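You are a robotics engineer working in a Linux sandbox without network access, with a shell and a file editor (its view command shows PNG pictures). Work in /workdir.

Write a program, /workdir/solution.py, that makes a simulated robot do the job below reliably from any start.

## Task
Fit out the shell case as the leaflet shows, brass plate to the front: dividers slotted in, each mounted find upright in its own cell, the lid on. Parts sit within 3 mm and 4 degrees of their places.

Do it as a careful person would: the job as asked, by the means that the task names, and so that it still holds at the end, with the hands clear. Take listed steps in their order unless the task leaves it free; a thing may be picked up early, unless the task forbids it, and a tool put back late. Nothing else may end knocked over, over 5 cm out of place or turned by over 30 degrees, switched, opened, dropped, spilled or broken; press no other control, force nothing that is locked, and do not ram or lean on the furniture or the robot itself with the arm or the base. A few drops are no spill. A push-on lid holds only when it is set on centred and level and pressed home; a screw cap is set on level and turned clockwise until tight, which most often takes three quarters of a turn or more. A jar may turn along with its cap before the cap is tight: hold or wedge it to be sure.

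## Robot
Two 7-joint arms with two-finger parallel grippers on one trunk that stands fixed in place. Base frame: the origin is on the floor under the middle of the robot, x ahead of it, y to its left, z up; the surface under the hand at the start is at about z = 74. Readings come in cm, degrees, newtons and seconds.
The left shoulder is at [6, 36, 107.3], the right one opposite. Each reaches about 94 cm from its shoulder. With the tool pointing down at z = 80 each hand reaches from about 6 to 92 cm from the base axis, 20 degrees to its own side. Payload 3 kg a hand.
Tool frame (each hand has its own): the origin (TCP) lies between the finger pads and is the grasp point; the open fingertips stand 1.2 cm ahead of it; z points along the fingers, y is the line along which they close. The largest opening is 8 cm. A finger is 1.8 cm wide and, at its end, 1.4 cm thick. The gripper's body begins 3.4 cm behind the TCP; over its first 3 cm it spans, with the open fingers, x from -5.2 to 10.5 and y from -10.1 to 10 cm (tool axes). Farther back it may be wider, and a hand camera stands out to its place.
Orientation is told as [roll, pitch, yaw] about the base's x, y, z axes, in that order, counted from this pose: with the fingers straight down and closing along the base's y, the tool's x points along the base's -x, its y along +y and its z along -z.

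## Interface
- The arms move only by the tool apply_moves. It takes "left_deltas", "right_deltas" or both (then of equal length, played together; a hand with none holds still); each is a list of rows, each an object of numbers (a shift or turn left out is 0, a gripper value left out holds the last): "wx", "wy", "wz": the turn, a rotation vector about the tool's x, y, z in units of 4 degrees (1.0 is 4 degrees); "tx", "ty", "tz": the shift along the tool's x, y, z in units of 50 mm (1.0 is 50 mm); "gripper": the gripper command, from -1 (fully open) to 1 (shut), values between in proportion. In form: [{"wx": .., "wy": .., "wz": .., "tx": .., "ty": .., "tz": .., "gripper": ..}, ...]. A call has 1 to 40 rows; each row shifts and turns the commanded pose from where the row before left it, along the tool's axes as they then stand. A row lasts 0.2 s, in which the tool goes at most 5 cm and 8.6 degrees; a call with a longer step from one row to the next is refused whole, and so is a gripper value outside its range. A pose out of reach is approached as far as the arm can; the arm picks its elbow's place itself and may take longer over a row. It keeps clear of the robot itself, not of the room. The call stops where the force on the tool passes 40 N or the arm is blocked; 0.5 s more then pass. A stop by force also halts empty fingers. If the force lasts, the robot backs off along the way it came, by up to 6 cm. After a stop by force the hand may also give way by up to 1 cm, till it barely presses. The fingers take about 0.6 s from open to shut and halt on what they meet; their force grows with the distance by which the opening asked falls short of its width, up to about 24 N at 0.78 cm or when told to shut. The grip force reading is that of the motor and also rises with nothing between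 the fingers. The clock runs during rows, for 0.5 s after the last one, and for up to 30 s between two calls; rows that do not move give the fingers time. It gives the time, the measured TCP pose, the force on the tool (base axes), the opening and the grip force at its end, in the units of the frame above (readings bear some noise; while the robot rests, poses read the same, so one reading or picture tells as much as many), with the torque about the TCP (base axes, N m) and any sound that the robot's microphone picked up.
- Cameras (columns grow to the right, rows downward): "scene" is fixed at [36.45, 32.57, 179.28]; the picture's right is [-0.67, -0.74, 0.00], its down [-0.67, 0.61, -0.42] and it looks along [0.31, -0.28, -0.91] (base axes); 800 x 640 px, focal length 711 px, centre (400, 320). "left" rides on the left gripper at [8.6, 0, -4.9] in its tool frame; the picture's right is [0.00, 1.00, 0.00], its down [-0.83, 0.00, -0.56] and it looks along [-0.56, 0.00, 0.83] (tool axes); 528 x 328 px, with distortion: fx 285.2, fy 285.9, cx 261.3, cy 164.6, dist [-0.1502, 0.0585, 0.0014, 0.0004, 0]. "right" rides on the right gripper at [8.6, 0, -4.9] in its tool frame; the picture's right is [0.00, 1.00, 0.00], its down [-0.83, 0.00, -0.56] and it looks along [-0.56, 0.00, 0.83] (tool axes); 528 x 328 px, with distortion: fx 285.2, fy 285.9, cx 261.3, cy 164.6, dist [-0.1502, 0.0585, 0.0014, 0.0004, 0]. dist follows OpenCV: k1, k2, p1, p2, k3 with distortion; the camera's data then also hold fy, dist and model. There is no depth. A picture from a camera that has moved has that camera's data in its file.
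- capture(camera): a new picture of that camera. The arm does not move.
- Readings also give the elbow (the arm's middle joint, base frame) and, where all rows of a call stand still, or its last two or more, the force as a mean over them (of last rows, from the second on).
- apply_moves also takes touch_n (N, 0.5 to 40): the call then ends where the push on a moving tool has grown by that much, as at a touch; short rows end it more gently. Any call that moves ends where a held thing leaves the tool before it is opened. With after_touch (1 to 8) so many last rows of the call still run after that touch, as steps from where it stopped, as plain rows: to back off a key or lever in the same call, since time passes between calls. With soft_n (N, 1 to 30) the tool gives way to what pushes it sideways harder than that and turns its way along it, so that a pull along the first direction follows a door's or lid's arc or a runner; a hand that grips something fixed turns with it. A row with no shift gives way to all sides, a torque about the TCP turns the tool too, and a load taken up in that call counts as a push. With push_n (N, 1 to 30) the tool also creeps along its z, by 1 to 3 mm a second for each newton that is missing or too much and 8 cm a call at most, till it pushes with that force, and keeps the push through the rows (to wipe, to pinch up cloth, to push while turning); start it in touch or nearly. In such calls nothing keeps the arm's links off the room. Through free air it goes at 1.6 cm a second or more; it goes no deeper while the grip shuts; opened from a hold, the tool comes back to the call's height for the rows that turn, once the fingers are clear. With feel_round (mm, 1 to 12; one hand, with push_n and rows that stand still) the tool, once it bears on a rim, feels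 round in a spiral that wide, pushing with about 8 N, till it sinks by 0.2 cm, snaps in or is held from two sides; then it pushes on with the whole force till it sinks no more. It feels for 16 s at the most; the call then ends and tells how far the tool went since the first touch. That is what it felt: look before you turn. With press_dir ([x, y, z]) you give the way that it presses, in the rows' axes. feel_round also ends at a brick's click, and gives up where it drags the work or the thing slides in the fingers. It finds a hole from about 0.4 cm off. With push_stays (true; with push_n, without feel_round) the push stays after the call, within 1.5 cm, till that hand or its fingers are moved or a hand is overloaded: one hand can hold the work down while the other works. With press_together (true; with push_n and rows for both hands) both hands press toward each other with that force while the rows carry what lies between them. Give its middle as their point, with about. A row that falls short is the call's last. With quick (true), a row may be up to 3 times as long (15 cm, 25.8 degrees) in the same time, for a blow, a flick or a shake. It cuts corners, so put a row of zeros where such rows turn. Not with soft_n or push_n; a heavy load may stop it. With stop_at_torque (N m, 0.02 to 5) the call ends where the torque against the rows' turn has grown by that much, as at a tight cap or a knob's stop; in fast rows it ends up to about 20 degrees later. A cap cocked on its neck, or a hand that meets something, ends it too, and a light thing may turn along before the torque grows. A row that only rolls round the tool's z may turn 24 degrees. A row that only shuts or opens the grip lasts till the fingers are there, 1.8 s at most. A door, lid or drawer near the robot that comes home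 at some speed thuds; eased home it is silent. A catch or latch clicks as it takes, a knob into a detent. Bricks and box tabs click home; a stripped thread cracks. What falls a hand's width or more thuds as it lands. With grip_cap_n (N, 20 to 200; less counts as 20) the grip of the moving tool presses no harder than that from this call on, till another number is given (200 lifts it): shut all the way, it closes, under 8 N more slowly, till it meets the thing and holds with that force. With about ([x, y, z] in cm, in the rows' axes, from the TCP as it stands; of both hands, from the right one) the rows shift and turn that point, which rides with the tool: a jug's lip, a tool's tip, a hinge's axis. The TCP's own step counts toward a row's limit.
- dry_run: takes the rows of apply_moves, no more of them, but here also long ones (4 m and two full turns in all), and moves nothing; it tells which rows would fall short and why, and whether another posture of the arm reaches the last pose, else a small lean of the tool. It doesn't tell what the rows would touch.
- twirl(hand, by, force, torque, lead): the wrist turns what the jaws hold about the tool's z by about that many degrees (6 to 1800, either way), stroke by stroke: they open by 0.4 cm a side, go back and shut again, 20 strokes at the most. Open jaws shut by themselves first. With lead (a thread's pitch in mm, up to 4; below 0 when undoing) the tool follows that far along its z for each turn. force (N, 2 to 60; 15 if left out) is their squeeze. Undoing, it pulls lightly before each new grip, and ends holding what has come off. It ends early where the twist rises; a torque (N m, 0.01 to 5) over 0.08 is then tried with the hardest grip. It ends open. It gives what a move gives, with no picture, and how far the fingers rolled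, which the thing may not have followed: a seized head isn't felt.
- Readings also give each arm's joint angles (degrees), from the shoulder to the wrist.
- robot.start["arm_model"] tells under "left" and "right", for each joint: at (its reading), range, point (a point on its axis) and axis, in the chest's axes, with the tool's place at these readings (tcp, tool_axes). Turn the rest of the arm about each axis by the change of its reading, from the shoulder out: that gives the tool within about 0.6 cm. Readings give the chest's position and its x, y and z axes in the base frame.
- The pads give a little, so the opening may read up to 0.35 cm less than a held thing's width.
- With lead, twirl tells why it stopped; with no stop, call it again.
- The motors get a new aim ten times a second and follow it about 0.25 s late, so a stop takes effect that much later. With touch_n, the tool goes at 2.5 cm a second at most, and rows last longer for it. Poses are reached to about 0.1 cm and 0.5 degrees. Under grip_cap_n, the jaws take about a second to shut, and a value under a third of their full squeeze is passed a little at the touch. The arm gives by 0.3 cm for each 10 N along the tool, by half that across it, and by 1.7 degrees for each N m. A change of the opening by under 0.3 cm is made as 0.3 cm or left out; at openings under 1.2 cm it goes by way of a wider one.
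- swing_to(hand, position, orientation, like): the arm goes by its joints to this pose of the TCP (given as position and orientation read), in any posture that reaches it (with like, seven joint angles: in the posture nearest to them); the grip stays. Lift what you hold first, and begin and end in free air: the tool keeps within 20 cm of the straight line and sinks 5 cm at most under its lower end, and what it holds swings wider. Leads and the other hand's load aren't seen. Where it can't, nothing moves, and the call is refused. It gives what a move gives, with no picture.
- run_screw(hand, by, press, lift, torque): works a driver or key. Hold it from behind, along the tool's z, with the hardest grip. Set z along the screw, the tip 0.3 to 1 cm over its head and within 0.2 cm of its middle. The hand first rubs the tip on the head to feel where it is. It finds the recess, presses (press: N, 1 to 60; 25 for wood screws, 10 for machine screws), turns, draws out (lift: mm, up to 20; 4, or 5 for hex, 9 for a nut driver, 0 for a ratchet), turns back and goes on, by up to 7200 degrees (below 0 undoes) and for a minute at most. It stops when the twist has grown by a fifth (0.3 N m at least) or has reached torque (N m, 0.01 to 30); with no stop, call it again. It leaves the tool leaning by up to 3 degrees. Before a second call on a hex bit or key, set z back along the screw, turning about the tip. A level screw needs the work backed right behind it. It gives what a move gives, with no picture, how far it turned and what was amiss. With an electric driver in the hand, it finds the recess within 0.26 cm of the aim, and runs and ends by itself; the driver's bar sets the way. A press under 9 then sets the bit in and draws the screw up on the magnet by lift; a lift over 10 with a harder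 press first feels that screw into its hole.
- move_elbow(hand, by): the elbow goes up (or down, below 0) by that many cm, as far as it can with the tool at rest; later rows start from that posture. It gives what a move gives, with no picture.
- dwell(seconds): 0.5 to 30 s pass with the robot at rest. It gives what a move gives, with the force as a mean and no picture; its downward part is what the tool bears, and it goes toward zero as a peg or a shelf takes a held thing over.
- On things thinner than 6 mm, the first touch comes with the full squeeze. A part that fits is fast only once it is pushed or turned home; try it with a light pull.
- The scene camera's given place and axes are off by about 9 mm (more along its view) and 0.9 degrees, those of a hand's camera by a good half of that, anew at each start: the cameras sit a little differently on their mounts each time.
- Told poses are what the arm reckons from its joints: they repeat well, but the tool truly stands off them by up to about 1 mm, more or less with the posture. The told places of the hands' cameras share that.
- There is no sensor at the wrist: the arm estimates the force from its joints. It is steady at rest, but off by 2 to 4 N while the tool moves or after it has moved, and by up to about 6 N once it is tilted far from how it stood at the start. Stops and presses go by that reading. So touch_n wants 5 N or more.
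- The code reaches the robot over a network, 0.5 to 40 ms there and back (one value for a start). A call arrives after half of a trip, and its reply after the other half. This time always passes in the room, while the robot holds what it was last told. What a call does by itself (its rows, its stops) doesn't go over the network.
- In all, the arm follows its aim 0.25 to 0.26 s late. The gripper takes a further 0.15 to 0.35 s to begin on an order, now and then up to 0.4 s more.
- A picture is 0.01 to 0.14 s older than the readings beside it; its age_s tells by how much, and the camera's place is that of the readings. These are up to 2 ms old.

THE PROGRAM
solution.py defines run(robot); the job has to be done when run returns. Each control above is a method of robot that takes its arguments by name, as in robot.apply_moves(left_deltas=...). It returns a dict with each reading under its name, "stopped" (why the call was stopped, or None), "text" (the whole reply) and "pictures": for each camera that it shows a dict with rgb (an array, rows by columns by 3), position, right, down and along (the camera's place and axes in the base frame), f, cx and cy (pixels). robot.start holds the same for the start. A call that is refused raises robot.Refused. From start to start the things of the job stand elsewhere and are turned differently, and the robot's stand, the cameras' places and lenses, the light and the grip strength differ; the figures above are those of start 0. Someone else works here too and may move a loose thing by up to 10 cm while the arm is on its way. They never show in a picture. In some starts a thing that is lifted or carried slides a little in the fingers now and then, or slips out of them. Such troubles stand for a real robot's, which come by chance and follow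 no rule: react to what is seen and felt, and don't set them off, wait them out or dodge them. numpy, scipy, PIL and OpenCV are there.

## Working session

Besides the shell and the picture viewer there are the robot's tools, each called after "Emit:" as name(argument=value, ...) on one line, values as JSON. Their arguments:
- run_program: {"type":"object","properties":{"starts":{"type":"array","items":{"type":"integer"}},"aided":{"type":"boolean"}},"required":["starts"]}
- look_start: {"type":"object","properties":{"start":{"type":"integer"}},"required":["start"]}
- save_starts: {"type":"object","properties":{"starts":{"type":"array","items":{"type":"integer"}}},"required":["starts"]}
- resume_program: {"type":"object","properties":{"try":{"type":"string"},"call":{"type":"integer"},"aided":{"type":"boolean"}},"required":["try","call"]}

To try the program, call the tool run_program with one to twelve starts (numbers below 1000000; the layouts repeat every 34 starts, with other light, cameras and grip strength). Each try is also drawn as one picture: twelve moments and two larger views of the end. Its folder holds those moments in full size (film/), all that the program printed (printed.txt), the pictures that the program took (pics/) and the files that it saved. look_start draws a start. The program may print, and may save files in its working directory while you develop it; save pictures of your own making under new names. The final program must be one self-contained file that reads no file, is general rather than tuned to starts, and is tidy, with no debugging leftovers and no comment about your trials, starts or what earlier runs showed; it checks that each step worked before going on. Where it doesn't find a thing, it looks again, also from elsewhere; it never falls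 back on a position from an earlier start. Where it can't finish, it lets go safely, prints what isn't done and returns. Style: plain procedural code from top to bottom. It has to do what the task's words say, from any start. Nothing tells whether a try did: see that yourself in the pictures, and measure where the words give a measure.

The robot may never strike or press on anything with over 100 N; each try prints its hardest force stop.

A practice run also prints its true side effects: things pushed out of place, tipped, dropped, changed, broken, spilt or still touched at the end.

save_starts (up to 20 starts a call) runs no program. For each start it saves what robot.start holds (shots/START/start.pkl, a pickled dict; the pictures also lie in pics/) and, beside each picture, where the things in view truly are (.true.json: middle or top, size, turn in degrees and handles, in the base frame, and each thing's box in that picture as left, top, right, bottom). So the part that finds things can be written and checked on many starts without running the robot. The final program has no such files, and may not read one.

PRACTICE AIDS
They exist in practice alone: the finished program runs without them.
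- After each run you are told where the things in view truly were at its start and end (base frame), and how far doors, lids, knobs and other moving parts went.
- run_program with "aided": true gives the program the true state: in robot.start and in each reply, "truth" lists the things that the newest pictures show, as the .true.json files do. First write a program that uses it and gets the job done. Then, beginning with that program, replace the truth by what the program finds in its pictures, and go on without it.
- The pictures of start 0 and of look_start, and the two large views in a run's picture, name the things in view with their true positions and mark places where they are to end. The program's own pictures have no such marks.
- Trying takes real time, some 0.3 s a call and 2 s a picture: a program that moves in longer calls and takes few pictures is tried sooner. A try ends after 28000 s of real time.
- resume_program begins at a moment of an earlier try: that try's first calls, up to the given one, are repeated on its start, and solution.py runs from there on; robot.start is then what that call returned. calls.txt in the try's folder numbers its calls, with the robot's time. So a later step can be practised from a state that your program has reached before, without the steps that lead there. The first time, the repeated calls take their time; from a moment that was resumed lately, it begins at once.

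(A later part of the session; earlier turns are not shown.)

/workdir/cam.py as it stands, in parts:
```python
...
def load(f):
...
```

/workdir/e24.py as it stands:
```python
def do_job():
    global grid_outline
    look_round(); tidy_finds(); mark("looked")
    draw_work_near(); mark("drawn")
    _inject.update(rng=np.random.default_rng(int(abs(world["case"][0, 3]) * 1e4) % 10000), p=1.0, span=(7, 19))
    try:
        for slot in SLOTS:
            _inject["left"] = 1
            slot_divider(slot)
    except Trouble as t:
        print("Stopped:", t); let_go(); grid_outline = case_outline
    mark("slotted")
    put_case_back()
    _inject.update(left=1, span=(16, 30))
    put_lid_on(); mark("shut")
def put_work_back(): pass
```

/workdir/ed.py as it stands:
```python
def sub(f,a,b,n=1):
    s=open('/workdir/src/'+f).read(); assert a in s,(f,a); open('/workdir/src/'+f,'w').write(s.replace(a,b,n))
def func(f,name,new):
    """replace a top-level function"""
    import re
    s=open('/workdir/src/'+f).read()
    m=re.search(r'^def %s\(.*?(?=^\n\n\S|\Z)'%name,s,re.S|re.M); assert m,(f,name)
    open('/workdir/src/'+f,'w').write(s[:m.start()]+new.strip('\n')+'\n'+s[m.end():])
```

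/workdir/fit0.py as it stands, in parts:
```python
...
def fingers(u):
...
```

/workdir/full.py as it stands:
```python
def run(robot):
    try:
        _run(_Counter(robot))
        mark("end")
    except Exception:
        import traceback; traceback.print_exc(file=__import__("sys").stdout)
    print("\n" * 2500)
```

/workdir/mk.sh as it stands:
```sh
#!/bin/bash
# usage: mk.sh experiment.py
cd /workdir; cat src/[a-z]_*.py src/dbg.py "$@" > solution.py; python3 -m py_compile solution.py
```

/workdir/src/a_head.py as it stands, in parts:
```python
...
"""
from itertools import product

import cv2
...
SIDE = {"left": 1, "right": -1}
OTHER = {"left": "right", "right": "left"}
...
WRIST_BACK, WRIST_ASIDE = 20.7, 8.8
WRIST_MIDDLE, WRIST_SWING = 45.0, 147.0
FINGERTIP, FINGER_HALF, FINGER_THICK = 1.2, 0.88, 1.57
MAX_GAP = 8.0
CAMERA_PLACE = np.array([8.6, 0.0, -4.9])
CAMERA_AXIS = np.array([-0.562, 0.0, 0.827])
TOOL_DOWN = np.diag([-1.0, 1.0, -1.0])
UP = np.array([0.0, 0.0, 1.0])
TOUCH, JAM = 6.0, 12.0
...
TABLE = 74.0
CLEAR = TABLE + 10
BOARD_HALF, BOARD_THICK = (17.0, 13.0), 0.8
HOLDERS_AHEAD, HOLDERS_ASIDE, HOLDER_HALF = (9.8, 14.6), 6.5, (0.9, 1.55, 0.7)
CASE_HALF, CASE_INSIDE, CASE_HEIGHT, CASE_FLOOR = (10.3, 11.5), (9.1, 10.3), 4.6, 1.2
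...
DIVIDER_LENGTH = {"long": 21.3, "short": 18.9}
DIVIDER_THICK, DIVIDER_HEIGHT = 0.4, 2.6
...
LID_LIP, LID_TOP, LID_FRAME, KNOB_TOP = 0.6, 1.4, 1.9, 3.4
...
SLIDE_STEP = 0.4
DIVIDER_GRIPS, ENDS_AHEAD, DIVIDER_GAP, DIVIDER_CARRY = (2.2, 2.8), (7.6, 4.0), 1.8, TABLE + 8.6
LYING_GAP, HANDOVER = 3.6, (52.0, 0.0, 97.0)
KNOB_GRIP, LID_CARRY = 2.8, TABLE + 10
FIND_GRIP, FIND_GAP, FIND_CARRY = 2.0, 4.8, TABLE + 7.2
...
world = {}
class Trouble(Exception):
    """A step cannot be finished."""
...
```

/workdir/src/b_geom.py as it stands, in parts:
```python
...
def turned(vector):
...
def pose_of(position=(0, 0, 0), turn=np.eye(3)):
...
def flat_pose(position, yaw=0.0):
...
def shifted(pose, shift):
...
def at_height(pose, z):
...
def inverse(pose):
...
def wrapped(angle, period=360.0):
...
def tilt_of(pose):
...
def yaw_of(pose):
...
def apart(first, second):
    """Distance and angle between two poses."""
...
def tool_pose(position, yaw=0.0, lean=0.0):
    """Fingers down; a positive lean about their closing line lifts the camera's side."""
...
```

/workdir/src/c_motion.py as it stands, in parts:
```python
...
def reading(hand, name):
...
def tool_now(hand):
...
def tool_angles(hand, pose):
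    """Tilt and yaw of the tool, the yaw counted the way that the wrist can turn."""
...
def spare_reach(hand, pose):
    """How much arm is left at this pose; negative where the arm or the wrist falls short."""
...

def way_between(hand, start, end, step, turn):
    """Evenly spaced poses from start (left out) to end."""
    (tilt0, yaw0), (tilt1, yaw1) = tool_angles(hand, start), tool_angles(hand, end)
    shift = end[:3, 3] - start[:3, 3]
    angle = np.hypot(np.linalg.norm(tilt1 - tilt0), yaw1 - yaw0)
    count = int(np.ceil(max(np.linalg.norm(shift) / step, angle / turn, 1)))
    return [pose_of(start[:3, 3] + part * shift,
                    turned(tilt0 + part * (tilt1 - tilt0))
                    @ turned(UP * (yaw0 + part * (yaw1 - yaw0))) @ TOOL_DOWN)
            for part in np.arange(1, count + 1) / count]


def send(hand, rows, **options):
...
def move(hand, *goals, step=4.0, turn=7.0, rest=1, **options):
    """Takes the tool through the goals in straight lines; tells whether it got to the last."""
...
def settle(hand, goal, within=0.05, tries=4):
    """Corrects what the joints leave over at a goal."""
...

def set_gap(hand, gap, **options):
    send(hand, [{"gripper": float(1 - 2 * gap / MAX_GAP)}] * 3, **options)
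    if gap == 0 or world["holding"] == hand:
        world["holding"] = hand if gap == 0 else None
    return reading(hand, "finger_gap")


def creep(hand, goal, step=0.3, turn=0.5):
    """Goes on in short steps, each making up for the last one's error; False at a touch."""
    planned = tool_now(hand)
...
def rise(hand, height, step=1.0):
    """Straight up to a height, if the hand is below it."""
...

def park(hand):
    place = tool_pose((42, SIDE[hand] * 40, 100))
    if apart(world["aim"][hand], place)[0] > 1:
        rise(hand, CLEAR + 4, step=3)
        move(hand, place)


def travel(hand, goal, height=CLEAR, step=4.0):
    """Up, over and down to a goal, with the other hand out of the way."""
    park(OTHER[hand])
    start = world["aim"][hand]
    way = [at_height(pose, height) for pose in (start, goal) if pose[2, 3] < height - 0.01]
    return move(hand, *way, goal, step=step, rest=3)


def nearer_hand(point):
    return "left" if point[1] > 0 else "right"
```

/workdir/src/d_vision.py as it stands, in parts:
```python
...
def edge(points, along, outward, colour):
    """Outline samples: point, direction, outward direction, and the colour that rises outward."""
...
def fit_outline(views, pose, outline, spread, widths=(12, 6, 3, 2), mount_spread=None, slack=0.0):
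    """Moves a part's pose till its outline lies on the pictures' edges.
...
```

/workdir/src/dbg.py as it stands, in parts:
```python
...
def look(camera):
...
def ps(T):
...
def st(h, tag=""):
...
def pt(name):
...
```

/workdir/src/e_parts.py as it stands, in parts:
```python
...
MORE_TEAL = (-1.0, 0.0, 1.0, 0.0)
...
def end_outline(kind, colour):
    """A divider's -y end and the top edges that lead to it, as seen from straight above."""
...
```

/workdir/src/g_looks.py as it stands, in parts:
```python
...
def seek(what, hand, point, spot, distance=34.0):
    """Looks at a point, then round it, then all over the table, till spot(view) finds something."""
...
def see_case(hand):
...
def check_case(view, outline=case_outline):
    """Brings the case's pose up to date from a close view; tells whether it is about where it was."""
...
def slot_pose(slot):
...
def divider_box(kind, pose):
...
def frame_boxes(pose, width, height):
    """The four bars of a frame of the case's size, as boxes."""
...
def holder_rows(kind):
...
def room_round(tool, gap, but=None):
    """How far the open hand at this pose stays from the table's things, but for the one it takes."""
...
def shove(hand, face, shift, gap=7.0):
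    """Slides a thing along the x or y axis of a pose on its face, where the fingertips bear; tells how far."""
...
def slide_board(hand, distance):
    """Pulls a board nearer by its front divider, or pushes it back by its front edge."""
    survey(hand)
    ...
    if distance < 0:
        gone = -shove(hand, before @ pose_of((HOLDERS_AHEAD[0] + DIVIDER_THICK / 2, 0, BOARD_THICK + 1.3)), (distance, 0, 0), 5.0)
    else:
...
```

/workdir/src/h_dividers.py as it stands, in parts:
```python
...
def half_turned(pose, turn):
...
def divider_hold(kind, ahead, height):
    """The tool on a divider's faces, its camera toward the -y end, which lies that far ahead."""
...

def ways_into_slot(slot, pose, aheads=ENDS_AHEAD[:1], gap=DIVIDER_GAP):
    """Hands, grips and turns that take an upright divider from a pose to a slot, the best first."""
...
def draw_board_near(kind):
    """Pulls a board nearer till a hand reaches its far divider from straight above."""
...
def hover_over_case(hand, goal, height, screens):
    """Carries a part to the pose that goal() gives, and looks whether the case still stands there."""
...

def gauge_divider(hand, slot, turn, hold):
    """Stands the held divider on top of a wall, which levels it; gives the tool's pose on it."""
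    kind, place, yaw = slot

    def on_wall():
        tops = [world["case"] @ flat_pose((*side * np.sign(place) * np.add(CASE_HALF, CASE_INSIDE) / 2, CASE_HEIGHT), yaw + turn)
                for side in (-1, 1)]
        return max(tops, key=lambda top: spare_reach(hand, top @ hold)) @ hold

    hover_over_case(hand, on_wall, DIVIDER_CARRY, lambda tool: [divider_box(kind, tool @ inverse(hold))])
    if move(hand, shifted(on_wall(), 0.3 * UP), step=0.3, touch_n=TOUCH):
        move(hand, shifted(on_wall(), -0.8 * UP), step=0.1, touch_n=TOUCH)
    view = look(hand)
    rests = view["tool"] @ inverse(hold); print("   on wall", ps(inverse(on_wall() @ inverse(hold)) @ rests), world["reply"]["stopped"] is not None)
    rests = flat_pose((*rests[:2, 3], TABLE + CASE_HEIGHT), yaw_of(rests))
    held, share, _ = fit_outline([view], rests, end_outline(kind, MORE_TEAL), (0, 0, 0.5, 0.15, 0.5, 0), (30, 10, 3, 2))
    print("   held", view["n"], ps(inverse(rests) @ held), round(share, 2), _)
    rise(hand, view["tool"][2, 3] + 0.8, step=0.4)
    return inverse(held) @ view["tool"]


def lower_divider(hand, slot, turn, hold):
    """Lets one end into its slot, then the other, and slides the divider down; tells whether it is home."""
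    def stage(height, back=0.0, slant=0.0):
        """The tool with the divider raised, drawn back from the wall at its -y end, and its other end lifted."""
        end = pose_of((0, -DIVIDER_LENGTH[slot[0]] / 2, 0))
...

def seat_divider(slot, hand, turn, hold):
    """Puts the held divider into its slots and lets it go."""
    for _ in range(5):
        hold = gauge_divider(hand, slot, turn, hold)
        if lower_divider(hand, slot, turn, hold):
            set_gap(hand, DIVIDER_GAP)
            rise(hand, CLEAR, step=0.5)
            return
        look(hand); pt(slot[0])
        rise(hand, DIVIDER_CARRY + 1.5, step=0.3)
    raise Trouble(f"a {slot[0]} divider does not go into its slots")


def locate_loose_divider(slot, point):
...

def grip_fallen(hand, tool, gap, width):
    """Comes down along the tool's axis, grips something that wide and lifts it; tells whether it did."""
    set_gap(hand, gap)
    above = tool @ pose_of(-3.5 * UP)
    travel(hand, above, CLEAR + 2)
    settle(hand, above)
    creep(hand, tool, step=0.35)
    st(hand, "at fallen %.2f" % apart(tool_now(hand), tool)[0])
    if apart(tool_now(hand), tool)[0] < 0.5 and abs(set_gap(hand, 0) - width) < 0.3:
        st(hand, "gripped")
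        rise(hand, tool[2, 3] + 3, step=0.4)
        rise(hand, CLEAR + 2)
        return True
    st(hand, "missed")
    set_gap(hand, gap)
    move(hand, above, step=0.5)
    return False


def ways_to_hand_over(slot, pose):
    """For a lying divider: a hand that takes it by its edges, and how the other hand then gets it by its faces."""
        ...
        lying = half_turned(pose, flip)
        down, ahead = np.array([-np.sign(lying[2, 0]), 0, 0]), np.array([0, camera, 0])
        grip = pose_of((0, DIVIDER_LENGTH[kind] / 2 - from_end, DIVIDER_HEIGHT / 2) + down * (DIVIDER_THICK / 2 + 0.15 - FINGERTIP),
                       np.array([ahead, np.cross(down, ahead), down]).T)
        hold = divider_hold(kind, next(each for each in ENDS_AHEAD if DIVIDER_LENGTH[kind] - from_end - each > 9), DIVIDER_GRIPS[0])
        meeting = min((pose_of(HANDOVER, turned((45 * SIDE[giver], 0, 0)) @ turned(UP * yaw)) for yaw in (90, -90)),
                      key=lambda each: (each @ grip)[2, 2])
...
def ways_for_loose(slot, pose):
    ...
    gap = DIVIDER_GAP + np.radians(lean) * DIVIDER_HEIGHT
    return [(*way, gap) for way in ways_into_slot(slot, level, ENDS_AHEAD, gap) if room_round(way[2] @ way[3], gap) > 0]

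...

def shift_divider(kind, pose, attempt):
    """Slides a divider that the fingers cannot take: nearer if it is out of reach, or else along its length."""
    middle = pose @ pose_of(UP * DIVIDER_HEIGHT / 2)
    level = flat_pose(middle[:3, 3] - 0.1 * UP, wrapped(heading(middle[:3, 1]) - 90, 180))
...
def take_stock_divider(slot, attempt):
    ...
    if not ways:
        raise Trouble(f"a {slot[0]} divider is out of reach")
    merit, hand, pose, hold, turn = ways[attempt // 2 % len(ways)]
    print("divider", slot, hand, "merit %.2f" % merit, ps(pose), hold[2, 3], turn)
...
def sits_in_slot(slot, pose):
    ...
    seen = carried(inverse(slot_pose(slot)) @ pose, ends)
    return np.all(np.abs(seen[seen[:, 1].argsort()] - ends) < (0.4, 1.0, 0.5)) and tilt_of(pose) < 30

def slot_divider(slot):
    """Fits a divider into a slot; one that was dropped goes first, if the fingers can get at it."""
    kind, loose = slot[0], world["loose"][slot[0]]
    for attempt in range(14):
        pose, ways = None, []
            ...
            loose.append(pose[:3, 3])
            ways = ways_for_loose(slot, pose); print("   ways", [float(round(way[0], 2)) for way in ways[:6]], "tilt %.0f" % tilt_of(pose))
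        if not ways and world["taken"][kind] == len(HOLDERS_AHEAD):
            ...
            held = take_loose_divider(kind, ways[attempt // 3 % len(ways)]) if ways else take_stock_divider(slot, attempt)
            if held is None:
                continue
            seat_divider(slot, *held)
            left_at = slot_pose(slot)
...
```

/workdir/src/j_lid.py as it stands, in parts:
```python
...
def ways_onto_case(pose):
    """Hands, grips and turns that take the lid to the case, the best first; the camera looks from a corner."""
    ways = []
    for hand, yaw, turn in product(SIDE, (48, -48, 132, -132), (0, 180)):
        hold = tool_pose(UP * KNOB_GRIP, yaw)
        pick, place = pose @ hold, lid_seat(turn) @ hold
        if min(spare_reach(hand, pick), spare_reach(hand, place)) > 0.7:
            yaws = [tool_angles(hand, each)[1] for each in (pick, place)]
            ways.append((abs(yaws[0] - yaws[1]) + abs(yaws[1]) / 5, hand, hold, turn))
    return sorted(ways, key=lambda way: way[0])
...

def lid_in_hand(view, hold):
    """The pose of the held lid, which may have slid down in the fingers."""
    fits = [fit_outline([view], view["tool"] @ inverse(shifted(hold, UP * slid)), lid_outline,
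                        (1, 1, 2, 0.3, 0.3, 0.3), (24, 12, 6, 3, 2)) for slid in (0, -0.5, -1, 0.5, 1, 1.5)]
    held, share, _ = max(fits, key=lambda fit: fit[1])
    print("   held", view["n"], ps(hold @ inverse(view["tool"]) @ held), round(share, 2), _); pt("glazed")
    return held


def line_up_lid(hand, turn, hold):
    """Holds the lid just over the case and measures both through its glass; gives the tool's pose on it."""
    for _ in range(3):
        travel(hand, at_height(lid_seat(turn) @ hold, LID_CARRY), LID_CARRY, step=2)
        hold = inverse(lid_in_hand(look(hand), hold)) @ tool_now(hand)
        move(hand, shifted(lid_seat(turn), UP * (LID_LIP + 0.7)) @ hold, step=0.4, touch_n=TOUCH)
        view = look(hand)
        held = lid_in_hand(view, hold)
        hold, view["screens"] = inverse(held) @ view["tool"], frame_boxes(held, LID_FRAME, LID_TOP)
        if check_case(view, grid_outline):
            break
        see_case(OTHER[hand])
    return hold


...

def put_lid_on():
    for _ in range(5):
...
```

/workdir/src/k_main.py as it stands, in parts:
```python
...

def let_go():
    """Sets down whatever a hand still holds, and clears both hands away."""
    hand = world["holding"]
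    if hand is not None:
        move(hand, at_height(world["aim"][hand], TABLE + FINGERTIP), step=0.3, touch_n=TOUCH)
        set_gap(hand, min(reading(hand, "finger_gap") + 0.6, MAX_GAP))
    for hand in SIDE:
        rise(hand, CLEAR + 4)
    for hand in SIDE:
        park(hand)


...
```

```bash
cd /workdir && python3 - <<'E'
from ed import *
sub('a_head.py','from itertools import product\n','from contextlib import suppress\nfrom itertools import product\n')
sub('a_head.py','WRIST_MIDDLE, WRIST_SWING = 45.0, 147.0\n','WRIST_MIDDLE, WRIST_SWING = 45.0, 147.0\nMOST_TWIST, ELBOW_OUT = 45.0, 53.0\n')
func('c_motion.py','park','''
def park(hand):
    """Takes a hand out of the way, and its arm back to its first posture if the shoulder has twisted."""
    robot, place = world["robot"], tool_pose((42, SIDE[hand] * 40, 100))
    if apart(world["aim"][hand], place)[0] > 1:
        rise(hand, CLEAR + 4, step=3)
        move(hand, place)
        if abs(reading(hand, "joint angles")[0]) > MOST_TWIST:
            print("EVENT untwist", hand, reading(hand, "joint angles"), reading(hand, "elbow"))
            with suppress(robot.Refused):
                world["reply"] = robot.swing_to(hand=hand, position=reading(hand, "position"),
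                                                orientation=reading(hand, "orientation"),
                                                like=robot.start[f"{hand}_joint angles"])
            world["aim"][hand] = tool_now(hand)
''')
sub('c_motion.py','''    park(OTHER[hand])
    start = world["aim"][hand]''','''    park(OTHER[hand])
    if world["holding"] != hand and SIDE[hand] * reading(hand, "elbow")[1] > ELBOW_OUT:
        park(hand)
    start = world["aim"][hand]''')
func('c_motion.py','set_gap','''
def set_gap(hand, gap, **options):
    send(hand, [{"gripper": float(1 - 2 * gap / MAX_GAP)}] * 3, **options)
    if gap == 0 or world["holding"] == hand:
        world["holding"] = hand if gap == 0 else None
    if gap == 0 and tool_now(hand)[2, 3] < CLEAR:
        world["gripped at"] = tool_now(hand)
    return reading(hand, "finger_gap")
''')
sub('c_motion.py','''def nearer_hand(''','''def put_back(hand):
    """Sets what a hand holds down where it was gripped."""
    travel(hand, at_height(world["gripped at"], CLEAR), step=2)
    move(hand, shifted(world["gripped at"], -0.3 * UP), step=0.3, touch_n=TOUCH)
    set_gap(hand, reading(hand, "finger_gap") + 0.8)
    rise(hand, CLEAR)


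def nearer_hand(''')
func('k_main.py','let_go','''
def let_go():
    """Sets down whatever a hand still holds, and clears both hands away."""
    if world["holding"] is not None:
        with suppress(Slipped):
            put_back(world["holding"])
    for hand in SIDE:
        rise(hand, CLEAR + 4)
    for hand in SIDE:
        park(hand)
''')
# dividers
sub('a_head.py','DIVIDER_GRIPS, ENDS_AHEAD, DIVIDER_GAP, DIVIDER_CARRY = (2.2, 2.8), (7.6, 4.0), 1.8, TABLE + 8.6\nLYING_GAP, HANDOVER = 3.6, (52.0, 0.0, 97.0)\nKNOB_GRIP, LID_CARRY = 2.8, TABLE + 10',
 'DIVIDER_GRIPS, DIVIDER_GAP, DIVIDER_CARRY = (2.2, 2.8), 1.8, TABLE + 8.6\nENDS_AHEAD = {"long": (7.0, 4.0), "short": (7.6, 4.0)}\nLYING_GAP, HANDOVER = 3.6, (58.0, 0.0, 97.0)\nKNOB_GRIP, KNOB_LEAN, LID_CARRY = 3.05, 22.0, TABLE + 10.2')
func('h_dividers.py','ways_into_slot','''
def sees_end(hand, ahead):
    """Whether the end of a divider that a hand holds shows in its camera's picture."""
    return ahead < CAMERA_PLACE[0] - 0.85 + world["mount"][hand][4:] @ (-CAMERA_AXIS[2], CAMERA_AXIS[0])


def ways_into_slot(slot, pose, in_holders=True, gap=DIVIDER_GAP):
    """Hands, grips and turns that take an upright divider from a pose to a slot, the best first."""
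    kind = slot[0]
    aheads = ENDS_AHEAD[kind][:1] if in_holders else ENDS_AHEAD[kind]
    ways = []
    for hand, flip, ahead, height, turn in product(SIDE, (0, 180), aheads, DIVIDER_GRIPS, (0, 180)):
        hold = divider_hold(kind, ahead, height)
        pick, place = half_turned(pose, flip) @ hold, half_turned(slot_pose(slot), turn) @ hold
        spare = min(spare_reach(hand, pick), spare_reach(hand, place))
        if spare > 0.6:
            swing = abs(tool_angles(hand, pick)[1] - tool_angles(hand, place)[1])
            merit = (min(room_round(pick, gap, kind), 0.3) - height / 10 + ahead / 50 + 0.1 * sees_end(hand, ahead)
                     - swing / 5000 + min(spare, 2) / 50)
            ways.append((merit, hand, half_turned(pose, flip), hold, turn))
    return sorted(ways, key=lambda way: -way[0])
''')
sub('h_dividers.py','''        hold = divider_hold(kind, next(each for each in ENDS_AHEAD if DIVIDER_LENGTH[kind] - from_end - each > 9), DIVIDER_GRIPS[0])
''','''        ahead, or_else = ENDS_AHEAD[kind]
        apart_enough = DIVIDER_LENGTH[kind] - from_end - ahead > 9
        hold = divider_hold(kind, ahead if apart_enough and sees_end(OTHER[giver], ahead) else or_else, DIVIDER_GRIPS[0])
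''')
sub('h_dividers.py','''        down, ahead = np.array([-np.sign(lying[2, 0]), 0, 0]), np.array([0, camera, 0])''','''        down, along = np.array([-np.sign(lying[2, 0]), 0, 0]), np.array([0, camera, 0])''')
sub('h_dividers.py','np.array([ahead, np.cross(down, ahead), down]).T','np.array([along, np.cross(down, along), down]).T')
sub('h_dividers.py','ways_into_slot(slot, level, ENDS_AHEAD, gap)','ways_into_slot(slot, level, False, gap)')
func('h_dividers.py','gauge_divider','''
def gauge_divider(hand, slot, turn, hold):
    """Stands the held divider on a wall, which levels it; gives the tool's pose on it and whether its end showed."""
    kind, place, yaw = slot

    def on_wall():
        middle = np.sign(place) * np.add(CASE_HALF, CASE_INSIDE) / 2
        tops = [world["case"] @ flat_pose((*side * middle, CASE_HEIGHT), yaw + turn) for side in (-1, 1)]
        return max(tops, key=lambda top: spare_reach(hand, top @ hold)) @ hold

    hover_over_case(hand, on_wall, DIVIDER_CARRY, lambda tool: [divider_box(kind, tool @ inverse(hold))])
    if move(hand, shifted(on_wall(), 0.3 * UP), step=0.3, touch_n=TOUCH):
        move(hand, shifted(on_wall(), -0.8 * UP), step=0.1, touch_n=TOUCH)
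    view = look(hand)
    rise(hand, view["tool"][2, 3] + 0.8, step=0.4)
    rests = view["tool"] @ inverse(tool_pose((0, *hold[1:3, 3]), 90)); print("   on wall", ps(inverse(on_wall() @ inverse(hold)) @ rests))
    rests = flat_pose((*rests[:2, 3], TABLE + CASE_HEIGHT), yaw_of(rests))
    fits = [fit_outline([view], rests @ pose_of((0, slid, 0)), end_outline(kind, MORE_TEAL), (0, 0, 0.5, 0.15, 0.5, 0), (width, 10, 3, 2))
            for slid, width in ((0, 30), (0, 10), (0.6, 14), (-0.6, 14), (1.2, 14))]
    fits = [fit for fit in fits if fit[1] > 0.3 and abs((inverse(rests) @ fit[0])[0, 3]) < 0.25]
    held, share, doubt = max(fits, key=lambda fit: fit[1] + 0.2 * (fit[2][4] < 0.1) - apart(fit[0], rests)[0] / 5,
                             default=(rests, 0, np.ones(6)))
    print("   held", view["n"], ps(inverse(rests) @ held), round(share, 2), doubt)
    return inverse(held) @ view["tool"], doubt[4] < 0.1
''')
func('h_dividers.py','seat_divider','''
def seat_divider(slot, hand, turn, hold):
    """Puts the held divider into its slots and lets it go; one whose end does not show is tried to both sides."""
    for aside in (0, 0.15, -0.15, 0.3, -0.3, 0.45):
        hold, end_seen = gauge_divider(hand, slot, turn, hold)
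        if lower_divider(hand, slot, turn, shifted(hold, (0, 0 if end_seen else aside, 0))):
            set_gap(hand, DIVIDER_GAP)
            rise(hand, CLEAR, step=0.5)
            return
        look(hand); pt(slot[0])
        rise(hand, DIVIDER_CARRY + 1.5, step=0.3)
    raise Trouble(f"a {slot[0]} divider does not go into its slots")
''')
func('h_dividers.py','grip_fallen','''
def grip_fallen(hand, tool, gap, width):
    """Comes down along the tool's axis, grips something that wide and lifts it; tells whether it did."""
    set_gap(hand, gap)
    above = tool @ pose_of(-3.5 * UP)
    travel(hand, above, CLEAR + 2)
    settle(hand, above)
    creep(hand, tool, step=0.35)
    st(hand, "at fallen %.2f" % apart(tool_now(hand), tool)[0])
    if (apart(tool_now(hand), tool)[0] < 0.5 and abs(set_gap(hand, max(width - 0.7, 0), grip_cap_n=20) - width) < 0.4
            and abs(set_gap(hand, 0, grip_cap_n=200) - width) < 0.3):
        st(hand, "gripped")
        rise(hand, tool[2, 3] + 3, step=0.4)
        rise(hand, CLEAR + 2)
        return True
    st(hand, "missed")
    set_gap(hand, gap, grip_cap_n=200)
    move(hand, above, step=0.5)
    return False
''')
sub('h_dividers.py','< (0.4, 1.0, 0.5))','< (0.6, 3.0, 0.6))')
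sub('h_dividers.py','''        raise Trouble(f"a {slot[0]} divider is out of reach")
    merit,''','''        draw_board_near(slot[0])
        return None
    merit,''')
sub('h_dividers.py','''            ways = ways_for_loose(slot, pose); print(''','''            ways = [] if misses > 1 and squared_up(pose)[1] > 3 else ways_for_loose(slot, pose); print(''')
sub('h_dividers.py','''    kind, loose = slot[0], world["loose"][slot[0]]
''','''    kind, loose, misses = slot[0], world["loose"][slot[0]], 0
''')
sub('h_dividers.py','''            shift_divider(kind, pose, attempt)
            continue''','''            shift_divider(kind, pose, attempt)
            misses = 0
            continue''')
sub('h_dividers.py','''            if held is None:
                continue''','''            if held is None:
                misses += 1
                continue''')
sub('g_looks.py','''    """Pulls a board nearer by its front divider, or pushes it back by its front edge."""''','''    """Pulls a board nearer by its foremost divider, or pushes it back by its front edge."""''')
sub('g_looks.py','''        gone = -shove(hand, before @ pose_of((HOLDERS_AHEAD[0] + DIVIDER_THICK / 2, 0, BOARD_THICK + 1.3)), (distance, 0, 0), 5.0)''',
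'''        row = next(holder_rows(kind)[world["taken"][kind]] for kind in world["stock"] if world["stock"][kind] == hand)
        gone = -shove(hand, row @ pose_of((DIVIDER_THICK / 2, 0, 1.3)), (distance, 0, 0), 5.0)''')
# lid
sub('j_lid.py','hold = tool_pose(UP * KNOB_GRIP, yaw)','hold = tool_pose(UP * KNOB_GRIP, yaw, KNOB_LEAN)')
sub('j_lid.py','the camera looks from a corner."""','the camera looks down from a corner."""')
func('j_lid.py','lid_in_hand','''
def lid_in_hand(view, hold):
    """The pose of the held lid, which may have slid down in the fingers."""
    expected = view["tool"] @ inverse(hold)
    fits = [fit_outline([view], shifted(expected, -slid * UP), lid_outline, (1, 1, 2, 0.3, 0.3, 0.3), widths)
            for slid, widths in product((0, -0.5, 0.5, 1), ((6, 3, 2), (24, 12, 6, 3, 2)))]
    held, share, _ = max(fits, key=lambda fit: fit[1] - apart(fit[0], expected)[0] / 5)
    print("   held", view["n"], ps(hold @ inverse(view["tool"]) @ held), round(share, 2), _); pt("glazed")
    return held if share > 0.5 else expected
''')
func('j_lid.py','line_up_lid','''
def line_up_lid(hand, turn, hold):
    """Holds the lid just over the case and measures both through its glass.

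    Gives the tool's pose on the lid, or None if the case is not where it was.
    """
    travel(hand, at_height(lid_seat(turn) @ hold, LID_CARRY), LID_CARRY, step=2)
    hold = inverse(lid_in_hand(look(hand), hold)) @ tool_now(hand)
    move(hand, shifted(lid_seat(turn), UP * (LID_LIP + 0.7)) @ hold, step=0.4, touch_n=TOUCH)
    view = look(hand)
    held = lid_in_hand(view, hold)
    view["screens"] = frame_boxes(held, LID_FRAME, LID_TOP)
    return inverse(held) @ view["tool"] if check_case(view, grid_outline) else None
''')
func('j_lid.py','put_lid_on','''
def seat_lid(hand, turn, hold):
    """Puts the held lid on; if the case has moved, the lid goes back and the case is sought anew."""
    for _ in range(3):
        hold = line_up_lid(hand, turn, hold)
        if hold is None:
            put_back(hand)
            see_case(hand)
            return
        if lower_lid(hand, turn, hold):
            break
    set_gap(hand, 4)
    rise(hand, CLEAR + 2)
    world["lid"] = lid_seat()


def put_lid_on():
    for attempt in range(8):
        world["lid"] = seek("the lid", nearer_hand(world["lid"][:3, 3]), world["lid"][:3, 3], lid_in, 28)
        off = inverse(lid_seat()) @ world["lid"]; print("lid at", ps(off))
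        if np.all(np.abs(off[:3, 3]) < (0.5, 0.5, 0.2)) and tilt_of(off) < 0.7 and abs(wrapped(yaw_of(off), 180)) < 2:
            world["shut"] = True
            return
        ways = ways_onto_case(world["lid"])
        if not ways:
            raise Trouble("the lid is out of reach")
        _, hand, hold, turn = ways[attempt // 2 % len(ways)]
        try:
            if take_lid(hand, world["lid"], hold):
                seat_lid(hand, turn, hold)
        except Slipped:
            world["lid"] = at_height(tool_now(hand) @ inverse(hold), TABLE)
    raise Trouble("the lid is not on")
''')
E
cat >> src/dbg.py <<'E'
_send3 = send
_elb = {"left": 50, "right": 50}
def send(hand, rows, **options):
    s = _send3(hand, rows, **options)
    e = SIDE[hand] * reading(hand, "elbow")[1]
    if e > _elb[hand] + 2:
        _elb[hand] = e; print("EVENT elbow", hand, reading(hand, "elbow"), reading(hand, "joint angles"), reading(hand, "position"))
    return s
E
cat > t37.py <<'E'
from dv import *
import os
for r in sorted(glob.glob('runs/04[24]*')):
    f=r+'/m_checked.pkl' if os.path.exists(r+'/m_checked.pkl') else r+'/m_looked.pkl'
    world.update(pickle.load(open(f,'rb'))['world'])
    if 'looked' in f: world['case']=shifted(world['case'],(-min(3.8,world['case'][0,3]-65),0,0))
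    w=ways_onto_case(world['lid'])
    print(r[5:],world['case'][:2,3],world['lid'][:2,3],[(h[0],int(tool_angles(h,world['lid']@o)[1]),int(tool_angles(h,lid_seat(t)@o)[1]),round(float(min(spare_reach(h,world['lid']@o),spare_reach(h,lid_seat(t)@o))),1)) for _,h,o,t in w[:3]],len(w))
E
python3 t37.py
```

```text
042_start10 [70.32 -0.14] [64.73 30.57] [('l', 46, 47, 4.4), ('l', -133, -132, 7.9), ('l', -133, 47, 4.4)] 4
042_start11 [70.23 -0.26] [64.78 25.09] [('r', 210, 131, 1.6), ('l', -53, -132, 7.8), ('l', -53, 47, 4.5)] 4
042_start12 [75.5   4.76] [64.76 35.47] [('l', 45, 48, 1.5), ('l', -134, -131, 6.0), ('l', -134, 48, 1.5)] 4
042_start13 [69.09  5.52] [64.93 31.56] [('l', -49, -47, 2.7), ('l', 46, 48, 7.8), ('l', -133, -131, 11.8)] 5
042_start14 [70.14 -0.6 ] [64.06 28.03] [('l', 45, 47, 4.4), ('l', -134, -132, 7.8), ('l', -134, 47, 4.4)] 4
042_start5 [69.93  4.43] [66.66 31.48] [('l', 47, 47, 6.6), ('l', -48, -48, 1.5), ('l', -132, -132, 10.6)] 5
042_start6 [69.94  4.51] [66.02 35.05] [('l', -49, -47, 1.5), ('l', 46, 48, 6.6), ('l', -133, -131, 10.6)] 5
042_start7 [69.18  4.86] [65.55 30.81] [('l', -43, -46, 2.3), ('l', 52, 49, 7.6), ('l', -127, -130, 11.3)] 5
042_start8 [69.57  4.72] [64.43 34.18] [('l', -50, -47, 1.9), ('l', 45, 48, 7.1), ('l', -134, -131, 11.0)] 5
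042_start9 [70.45 -0.28] [63.3  28.02] [('l', -43, 47, 4.3), ('l', -43, -132, 7.7)] 2
044_start40 [70.07  4.49] [66.2  35.05] [('l', -49, -47, 1.4), ('l', 46, 48, 6.5), ('l', -133, -131, 10.5)] 5
044_start41 [70.03  4.52] [66.53 30.78] [('l', 51, 47, 6.5), ('l', -44, -48, 1.4), ('l', -128, -132, 10.6)] 5
044_start42 [70.    4.46] [66.61 34.04] [('l', -50, -47, 1.4), ('l', 45, 48, 6.5), ('l', -134, -131, 10.6)] 5
044_start43 [70.03 -0.55] [65.38 27.84] [('l', -44, 47, 4.6), ('l', -44, -132, 7.8)] 2
044_start44 [69.93 -0.53] [66.2  30.43] [('l', 47, 47, 4.7), ('l', -132, -132, 7.9), ('l', -132, 47, 4.7)] 4
044_start45 [69.93 -0.44] [66.38 25.34] [('l', -53, -131, 7.9), ('l', -53, 48, 4.8)] 2
044_start46 [74.98  4.5 ] [71.11 35.24] [('l', 45, 48, 1.9), ('l', -134, -131, 6.3), ('l', -134, 48, 1.9)] 4
044_start47 [69.98  4.43] [65.   31.41] [('l', -49, -48, 1.4), ('l', 46, 47, 6.5), ('l', -133, -132, 10.6)] 5
044_start48 [69.99 -0.49] [64.86 28.07] [('l', 45, 48, 4.7), ('l', -134, -131, 7.9), ('l', -134, 48, 4.7)] 4
044_start49 [70.11 14.52] [66.81 44.6 ] [('l', 48, 47, 9.2), ('l', -47, -48, 5.6), ('l', -131, -132, 15.2)] 5
```

```bash
cd /workdir && python3 - <<'E'
from ed import *
func('c_motion.py','way_between','''
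def way_between(hand, start, end, step, turn):
    """Evenly spaced poses from start (left out) to end; a lean turns along with the tool."""
    (tilt0, yaw0), (tilt1, yaw1) = tool_angles(hand, start), tool_angles(hand, end)
    lean0, lean1 = tilt0 @ turned(UP * yaw0), tilt1 @ turned(UP * yaw1)
    shift = end[:3, 3] - start[:3, 3]
    angle = np.hypot(np.linalg.norm(lean1 - lean0), yaw1 - yaw0)
    count = int(np.ceil(max(np.linalg.norm(shift) / step, angle / turn, 1)))
    return [pose_of(start[:3, 3] + part * shift,
                    turned(UP * (yaw0 + part * (yaw1 - yaw0))) @ turned(lean0 + part * (lean1 - lean0)) @ TOOL_DOWN)
            for part in np.arange(1, count + 1) / count]
''')
sub('j_lid.py','''        if min(spare_reach(hand, pick), spare_reach(hand, place)) > 0.7:
            yaws = [tool_angles(hand, each)[1] for each in (pick, place)]
            ways.append((abs(yaws[0] - yaws[1]) + abs(yaws[1]) / 5, hand, hold, turn))''','''        spare = min(spare_reach(hand, pick), spare_reach(hand, place))
        if spare > 0.7:
            yaws = [tool_angles(hand, each)[1] for each in (pick, place)]
            ways.append((abs(yaws[0] - yaws[1]) + abs(yaws[1]) / 5 - 30 * min(spare, 4), hand, hold, turn))''')
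E
cat > t38.py <<'E'
from dv import *
rng=np.random.default_rng(0); worst=0;e=0
for _ in range(3000):
    a,b=[pose_of((60,0,90),turned((*rng.uniform(-35,35,2),0))@turned(UP*rng.uniform(-180,180))@TOOL_DOWN) for _ in range(2)]
    w=[a]+way_between('left',a,b,4,7); e=max(e,apart(w[-1],b)[1])
    worst=max(worst,max(apart(p,q)[1] for p,q in zip(w,w[1:])))
print(worst,e)
E
python3 t38.py
```

```text
7.752173347717317 5.504928278510206e-13
```

```bash
cd /workdir && ./mk.sh e24.py full.py
```

```text
(no output)
```

Emit:
run_program(starts=[40,41,44,45,46,49], aided=true)

```text
start 40: the program ran to its end; ended at 936 s after 592 calls; force stops 0; side effects: none; picture: runs/047_start40/film.png
truly, at the start (base frame, cm): long divider middle [81.2, 34.8, 76.1], turned -91.0 degrees; short divider middle [82.6, -23.5, 76.1], turned -90.0 degrees; long divider middle [86.0, 34.7, 76.1], turned -91.0 degrees; short divider middle [87.4, -23.5, 76.1], turned -90.0 degrees; mounted pink scallop middle [68.3, -31.3, 75.8], turned -90.0 degrees; mounted green sea glass middle [61.1, -18.4, 75.6], turned -39.0 degrees; mounted white sand dollar middle [77.4, -23.5, 75.7], turned -67.0 degrees; mounted brown cockle middle [56.3, -36.2, 75.9], turned -136.0 degrees; mounted orange starfish middle [75.5, -14.0, 75.8], turned -38.0 degrees; mounted purple scallop middle [57.2, -25.2, 75.8], turned -91.0 degrees; mounted blue sea glass middle [75.8, -31.3, 75.6], turned -67.0 degrees; mounted beige whelk middle [68.3, -15.7, 76.1], turned -44.0 degrees; mounted yellow cockle middle [68.3, -23.5, 75.9], turned -113.0 degrees; glazed case lid middle [66.2, 35.1, 76.5], turned -91.0 degrees; case lid board middle [71.4, 35.0, 74.8], turned -91.0 degrees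; shell case middle [73.8, 4.5, 76.3], turned -90.0 degrees
truly, at the end (base frame, cm): long divider middle [73.1, 4.5, 76.5], turned 90.0 degrees; short divider middle [70.0, 8.0, 76.5], turned 0.0 degrees; long divider middle [66.9, 4.5, 76.5], turned -90.0 degrees; short divider middle [70.0, 1.0, 76.5], turned 0.0 degrees; mounted pink scallop middle [64.9, -31.3, 75.8], turned -90.0 degrees; mounted green sea glass middle [57.6, -18.5, 75.6], turned -38.0 degrees; mounted white sand dollar middle [73.9, -23.5, 75.7], turned -67.0 degrees; mounted brown cockle middle [54.8, -13.2, 75.9], turned -136.0 degrees; mounted orange starfish middle [72.0, -14.0, 75.8], turned -38.0 degrees; mounted purple scallop middle [53.7, -25.3, 75.8], turned -91.0 degrees; mounted blue sea glass middle [72.4, -31.3, 75.6], turned -67.0 degrees; mounted beige whelk middle [64.8, -15.7, 76.1], turned -44.0 degrees; mounted yellow cockle middle [64.8, -23.5, 75.9], turned -113.0 degrees; glazed case lid middle [69.9, 4.4, 79.7], turned -90.0 degrees; case lid board middle [70.1, 35.0, 74.8], turned -91.0 degrees; mounted shell board middle [69.3, -23.5, 74.8], turned -90.0 degrees

start 41: the program ran to its end; ended at 979 s after 651 calls; force stops 0; side effects: none; picture: runs/047_start41/film.png
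truly, at the start (base frame, cm): long divider middle [81.0, 34.0, 76.1], turned -90.0 degrees; short divider middle [81.0, -23.9, 76.1], turned -94.0 degrees; long divider middle [85.8, 34.0, 76.1], turned -90.0 degrees; short divider middle [85.7, -24.2, 76.1], turned -94.0 degrees; mounted pink scallop middle [66.2, -30.8, 75.8], turned -94.0 degrees; mounted green sea glass middle [59.1, -11.1, 75.6], turned 178.0 degrees; mounted white sand dollar middle [74.2, -23.5, 75.7], turned -94.0 degrees; mounted brown cockle middle [56.3, -33.6, 75.9], turned -173.0 degrees; mounted orange starfish middle [74.6, -15.7, 75.8], turned -117.0 degrees; mounted purple scallop middle [56.6, -22.7, 75.8], turned 98.0 degrees; mounted blue sea glass middle [76.0, -32.1, 75.6], turned -124.0 degrees; mounted beige whelk middle [68.1, -11.6, 76.1], turned -95.0 degrees; mounted yellow cockle middle [66.7, -23.0, 75.9], turned -117.0 degrees; glazed case lid middle [66.6, 30.8, 76.5], turned -86.0 degrees; mounted shell board middle [71.2, -23.3, 74.8], turned -94.0 degrees; shell case middle [73.8, 4.5, 76.3], turned -90.0 degrees
truly, at the end (base frame, cm): long divider middle [67.0, 4.4, 76.5], turned 90.0 degrees; short divider middle [70.2, 7.8, 76.5], turned 180.0 degrees; long divider middle [73.2, 4.4, 76.5], turned 90.0 degrees; short divider middle [70.2, 0.9, 76.5], turned 180.0 degrees; mounted pink scallop middle [64.5, -30.7, 75.8], turned -94.0 degrees; mounted green sea glass middle [57.6, -10.9, 75.6], turned 178.0 degrees; mounted white sand dollar middle [72.5, -23.4, 75.7], turned -94.0 degrees; mounted brown cockle middle [54.6, -33.4, 75.9], turned -173.0 degrees; mounted orange starfish middle [73.1, -15.6, 75.8], turned -117.0 degrees; mounted purple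 scallop middle [55.0, -22.5, 75.8], turned 98.0 degrees; mounted blue sea glass middle [74.3, -32.1, 75.6], turned -124.0 degrees; mounted beige whelk middle [66.6, -11.5, 76.1], turned -95.0 degrees; mounted yellow cockle middle [65.0, -22.9, 75.9], turned -117.0 degrees; glazed case lid middle [70.1, 4.3, 79.7], turned -90.0 degrees; case lid board middle [69.9, 33.9, 74.8], turned -89.0 degrees; mounted shell board middle [69.6, -23.2, 74.8], turned -94.0 degrees

start 44: the program ran to its end; ended at 1099 s after 681 calls; force stops 0; side effects: none; picture: runs/047_start44/film.png
truly, at the start (base frame, cm): long divider middle [81.2, 30.3, 76.1], turned -91.0 degrees; short divider middle [82.6, -28.5, 76.1], turned -90.0 degrees; long divider middle [86.0, 30.2, 76.1], turned -91.0 degrees; short divider middle [87.4, -28.5, 76.1], turned -90.0 degrees; mounted pink scallop middle [68.3, -36.3, 75.8], turned -90.0 degrees; mounted green sea glass middle [57.7, -19.5, 75.6], turned 29.0 degrees; mounted white sand dollar middle [75.8, -28.5, 75.7], turned -90.0 degrees; mounted brown cockle middle [55.1, -40.7, 75.7], turned 54.0 degrees; mounted orange starfish middle [75.8, -20.7, 75.8], turned -113.0 degrees; mounted purple scallop middle [56.7, -26.4, 75.8], turned 44.0 degrees; mounted blue sea glass middle [75.8, -36.3, 75.6], turned -67.0 degrees; mounted beige whelk middle [68.3, -20.7, 76.1], turned -44.0 degrees; mounted yellow cockle middle [64.5, -29.2, 75.9], turned -138.0 degrees; glazed case lid middle [66.2, 30.5, 76.5], turned -91.0 degrees; mounted shell board middle [72.8, -28.5, 74.8], turned -90.0 degrees; shell case middle [73.8, -0.5, 76.3], turned -90.0 degrees
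truly, at the end (base frame, cm): long divider middle [73.1, -0.7, 76.5], turned -90.0 degrees; short divider middle [70.1, 2.8, 76.5], turned -1.0 degrees; long divider middle [66.9, -0.6, 76.5], turned -91.0 degrees; short divider middle [70.0, -4.2, 76.5], turned -1.0 degrees; mounted pink scallop middle [65.3, -36.2, 75.8], turned -90.0 degrees; mounted green sea glass middle [54.7, -19.4, 75.6], turned 29.0 degrees; mounted white sand dollar middle [72.8, -28.5, 75.7], turned -90.0 degrees; mounted brown cockle middle [60.0, -18.0, 75.9], turned 52.0 degrees; mounted orange starfish middle [72.7, -20.6, 75.8], turned -113.0 degrees; mounted purple scallop middle [53.7, -26.3, 75.8], turned 44.0 degrees; mounted blue sea glass middle [72.8, -36.3, 75.6], turned -67.0 degrees; mounted beige whelk middle [65.3, -20.7, 76.1], turned -44.0 degrees; mounted yellow cockle middle [61.5, -29.2, 75.9], turned -139.0 degrees; glazed case lid middle [69.9, -0.8, 79.7], turned -91.0 degrees; case lid board middle [64.1, 30.9, 74.8], turned -91.0 degrees; mounted shell board middle [69.8, -28.5, 74.8], turned -90.0 degrees

start 45: the program ran to its end; ended at 987 s after 690 calls; force stops 0; side effects: none; picture: runs/047_start45/film.png
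truly, at the start (base frame, cm): long divider middle [81.5, 28.2, 76.1], turned -87.0 degrees; short divider middle [82.6, -28.5, 76.1], turned -90.0 degrees; long divider middle [86.3, 28.5, 76.1], turned -87.0 degrees; short divider middle [87.4, -28.5, 76.1], turned -90.0 degrees; mounted pink scallop middle [68.3, -36.3, 75.8], turned -90.0 degrees; mounted green sea glass middle [54.9, -20.4, 75.4], turned -163.0 degrees; mounted white sand dollar middle [77.9, -31.0, 75.7], turned -128.0 degrees; mounted brown cockle middle [55.0, -42.6, 75.5], turned -33.0 degrees; mounted orange starfish middle [78.7, -15.7, 75.8], turned -160.0 degrees; mounted purple scallop middle [60.5, -34.4, 75.8], turned 112.0 degrees; mounted blue sea glass middle [77.2, -37.9, 75.6], turned -58.0 degrees; mounted beige whelk middle [68.3, -20.7, 76.1], turned -44.0 degrees; mounted yellow cockle middle [68.3, -28.5, 75.9], turned -113.0 degrees; glazed case lid middle [66.5, 25.3, 76.5], turned 168.0 degrees; shell case middle [73.8, -0.5, 76.3], turned -90.0 degrees; case lid board middle [71.8, 27.7, 74.8], turned -87.0 degrees
truly, at the end (base frame, cm): long divider middle [73.2, -0.7, 76.5], turned 90.0 degrees; short divider middle [74.8, -22.5, 75.0], turned -124.0 degrees; long divider middle [67.0, -0.7, 76.5], turned -90.0 degrees; short divider middle [84.4, -28.5, 76.1], turned -90.0 degrees; mounted pink scallop middle [65.3, -36.3, 75.8], turned -90.0 degrees; mounted green sea glass middle [50.9, -17.8, 74.8], turned -171.0 degrees; mounted white sand dollar middle [74.9, -31.0, 75.7], turned -127.0 degrees; mounted brown cockle middle [59.6, -18.0, 75.9], turned -32.0 degrees; mounted orange starfish middle [73.9, -17.9, 75.8], turned -160.0 degrees; mounted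 purple scallop middle [57.5, -34.5, 75.8], turned 112.0 degrees; mounted blue sea glass middle [74.2, -37.9, 75.6], turned -57.0 degrees; mounted beige whelk middle [65.3, -20.7, 76.1], turned -44.0 degrees; mounted yellow cockle middle [65.3, -28.5, 75.9], turned -113.0 degrees; glazed case lid middle [70.1, -0.6, 79.7], turned 90.0 degrees; mounted shell board middle [69.8, -28.5, 74.8], turned -90.0 degrees; case lid board middle [70.2, 27.7, 74.8], turned -87.0 degrees

start 46: the program ran to its end; ended at 952 s after 605 calls; force stops 0; side effects: none; picture: runs/047_start46/film.png
truly, at the start (base frame, cm): long divider middle [86.1, 34.6, 76.1], turned -92.0 degrees; short divider middle [87.6, -23.5, 76.1], turned -90.0 degrees; long divider middle [90.9, 34.4, 76.1], turned -92.0 degrees; short divider middle [92.4, -23.5, 76.1], turned -90.0 degrees; mounted pink scallop middle [73.3, -31.3, 75.8], turned -90.0 degrees; mounted green sea glass middle [63.2, -16.4, 75.6], turned 96.0 degrees; mounted white sand dollar middle [82.1, -21.4, 75.7], turned -54.0 degrees; mounted brown cockle middle [63.9, -37.6, 75.6], turned -87.0 degrees; mounted orange starfish middle [82.2, -13.2, 75.8], turned -140.0 degrees; mounted purple scallop middle [61.4, -26.5, 75.8], turned 0.0 degrees; mounted blue sea glass middle [80.8, -31.3, 75.6], turned -67.0 degrees; mounted beige whelk middle [75.4, -12.4, 76.1], turned -79.0 degrees; mounted yellow cockle middle [69.2, -21.6, 75.9], turned -4.0 degrees; glazed case lid middle [71.1, 35.2, 76.5], turned -92.0 degrees; shell case middle [78.8, 4.5, 76.3], turned -90.0 degrees
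truly, at the end (base frame, cm): long divider middle [78.0, 4.8, 76.5], turned -91.0 degrees; short divider middle [75.0, 8.3, 76.5], turned -1.0 degrees; long divider middle [71.9, 4.8, 76.5], turned -91.0 degrees; short divider middle [74.9, 1.3, 76.5], turned -1.0 degrees; mounted pink scallop middle [64.7, -31.3, 75.8], turned -89.0 degrees; mounted green sea glass middle [54.5, -16.5, 75.6], turned 96.0 degrees; mounted white sand dollar middle [73.4, -21.4, 75.7], turned -54.0 degrees; mounted brown cockle middle [58.6, -13.2, 75.9], turned -87.0 degrees; mounted orange starfish middle [73.5, -13.2, 75.8], turned -140.0 degrees; mounted purple scallop middle [54.6, -26.6, 75.8], turned 0.0 degrees; mounted blue sea glass middle [72.2, -31.3, 75.6], turned -66.0 degrees; mounted beige whelk middle [66.7, -12.4, 76.1], turned -79.0 degrees; mounted yellow cockle middle [60.5, -21.7, 75.9], turned -4.0 degrees; glazed case lid middle [75.0, 4.9, 79.7], turned -91.0 degrees; case lid board middle [69.6, 35.3, 74.8], turned -92.0 degrees; mounted shell board middle [69.0, -23.5, 74.8], turned -90.0 degrees

start 49: the program ran to its end; ended at 1192 s after 669 calls; force stops 0; side effects: none; picture: runs/047_start49/film.png
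truly, at the start (base frame, cm): long divider middle [81.7, 44.7, 76.1], turned -89.0 degrees; short divider middle [82.6, -13.5, 76.1], turned -90.0 degrees; long divider middle [86.5, 44.8, 76.1], turned -89.0 degrees; short divider middle [87.4, -13.5, 76.1], turned -90.0 degrees; mounted pink scallop middle [64.0, -22.7, 75.8], turned -159.0 degrees; mounted green sea glass middle [57.3, -4.5, 75.6], turned 175.0 degrees; mounted white sand dollar middle [76.6, -14.5, 75.7], turned 1.0 degrees; mounted brown cockle middle [56.7, -19.8, 75.9], turned 94.0 degrees; mounted orange starfish middle [75.8, -5.7, 75.8], turned -113.0 degrees; mounted purple scallop middle [60.8, -13.5, 75.8], turned -44.0 degrees; mounted blue sea glass middle [71.2, -22.7, 75.6], turned 106.0 degrees; mounted beige whelk middle [68.3, -5.7, 76.1], turned -44.0 degrees; mounted yellow cockle middle [68.3, -13.5, 75.9], turned -113.0 degrees; glazed case lid middle [66.7, 44.6, 76.5], turned -89.0 degrees; shell case middle [73.8, 14.5, 76.3], turned -90.0 degrees; mounted shell board middle [72.8, -13.5, 74.8], turned -90.0 degrees
truly, at the end (base frame, cm): long divider middle [67.0, 14.5, 76.5], turned 90.0 degrees; short divider middle [73.1, -6.8, 76.1], turned -123.0 degrees; long divider middle [73.2, 14.5, 76.5], turned 90.0 degrees; short divider middle [82.0, -13.4, 76.1], turned -90.0 degrees; mounted pink scallop middle [58.7, -22.7, 75.8], turned -159.0 degrees; mounted green sea glass middle [52.0, -4.4, 75.6], turned 174.0 degrees; mounted white sand dollar middle [71.3, -14.4, 75.7], turned 1.0 degrees; mounted brown cockle middle [51.4, -19.8, 75.9], turned 94.0 degrees; mounted orange starfish middle [70.9, -5.3, 75.8], turned -112.0 degrees; mounted purple scallop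 middle [55.4, -13.4, 75.8], turned -44.0 degrees; mounted blue sea glass middle [65.9, -22.6, 75.6], turned 106.0 degrees; mounted beige whelk middle [63.0, -5.6, 76.1], turned -44.0 degrees; mounted yellow cockle middle [63.0, -13.4, 75.9], turned -113.0 degrees; glazed case lid middle [70.1, 14.4, 79.7], turned -90.0 degrees; case lid board middle [70.1, 44.6, 74.8], turned -90.0 degrees; mounted shell board middle [67.4, -13.4, 74.8], turned -90.0 degrees
```

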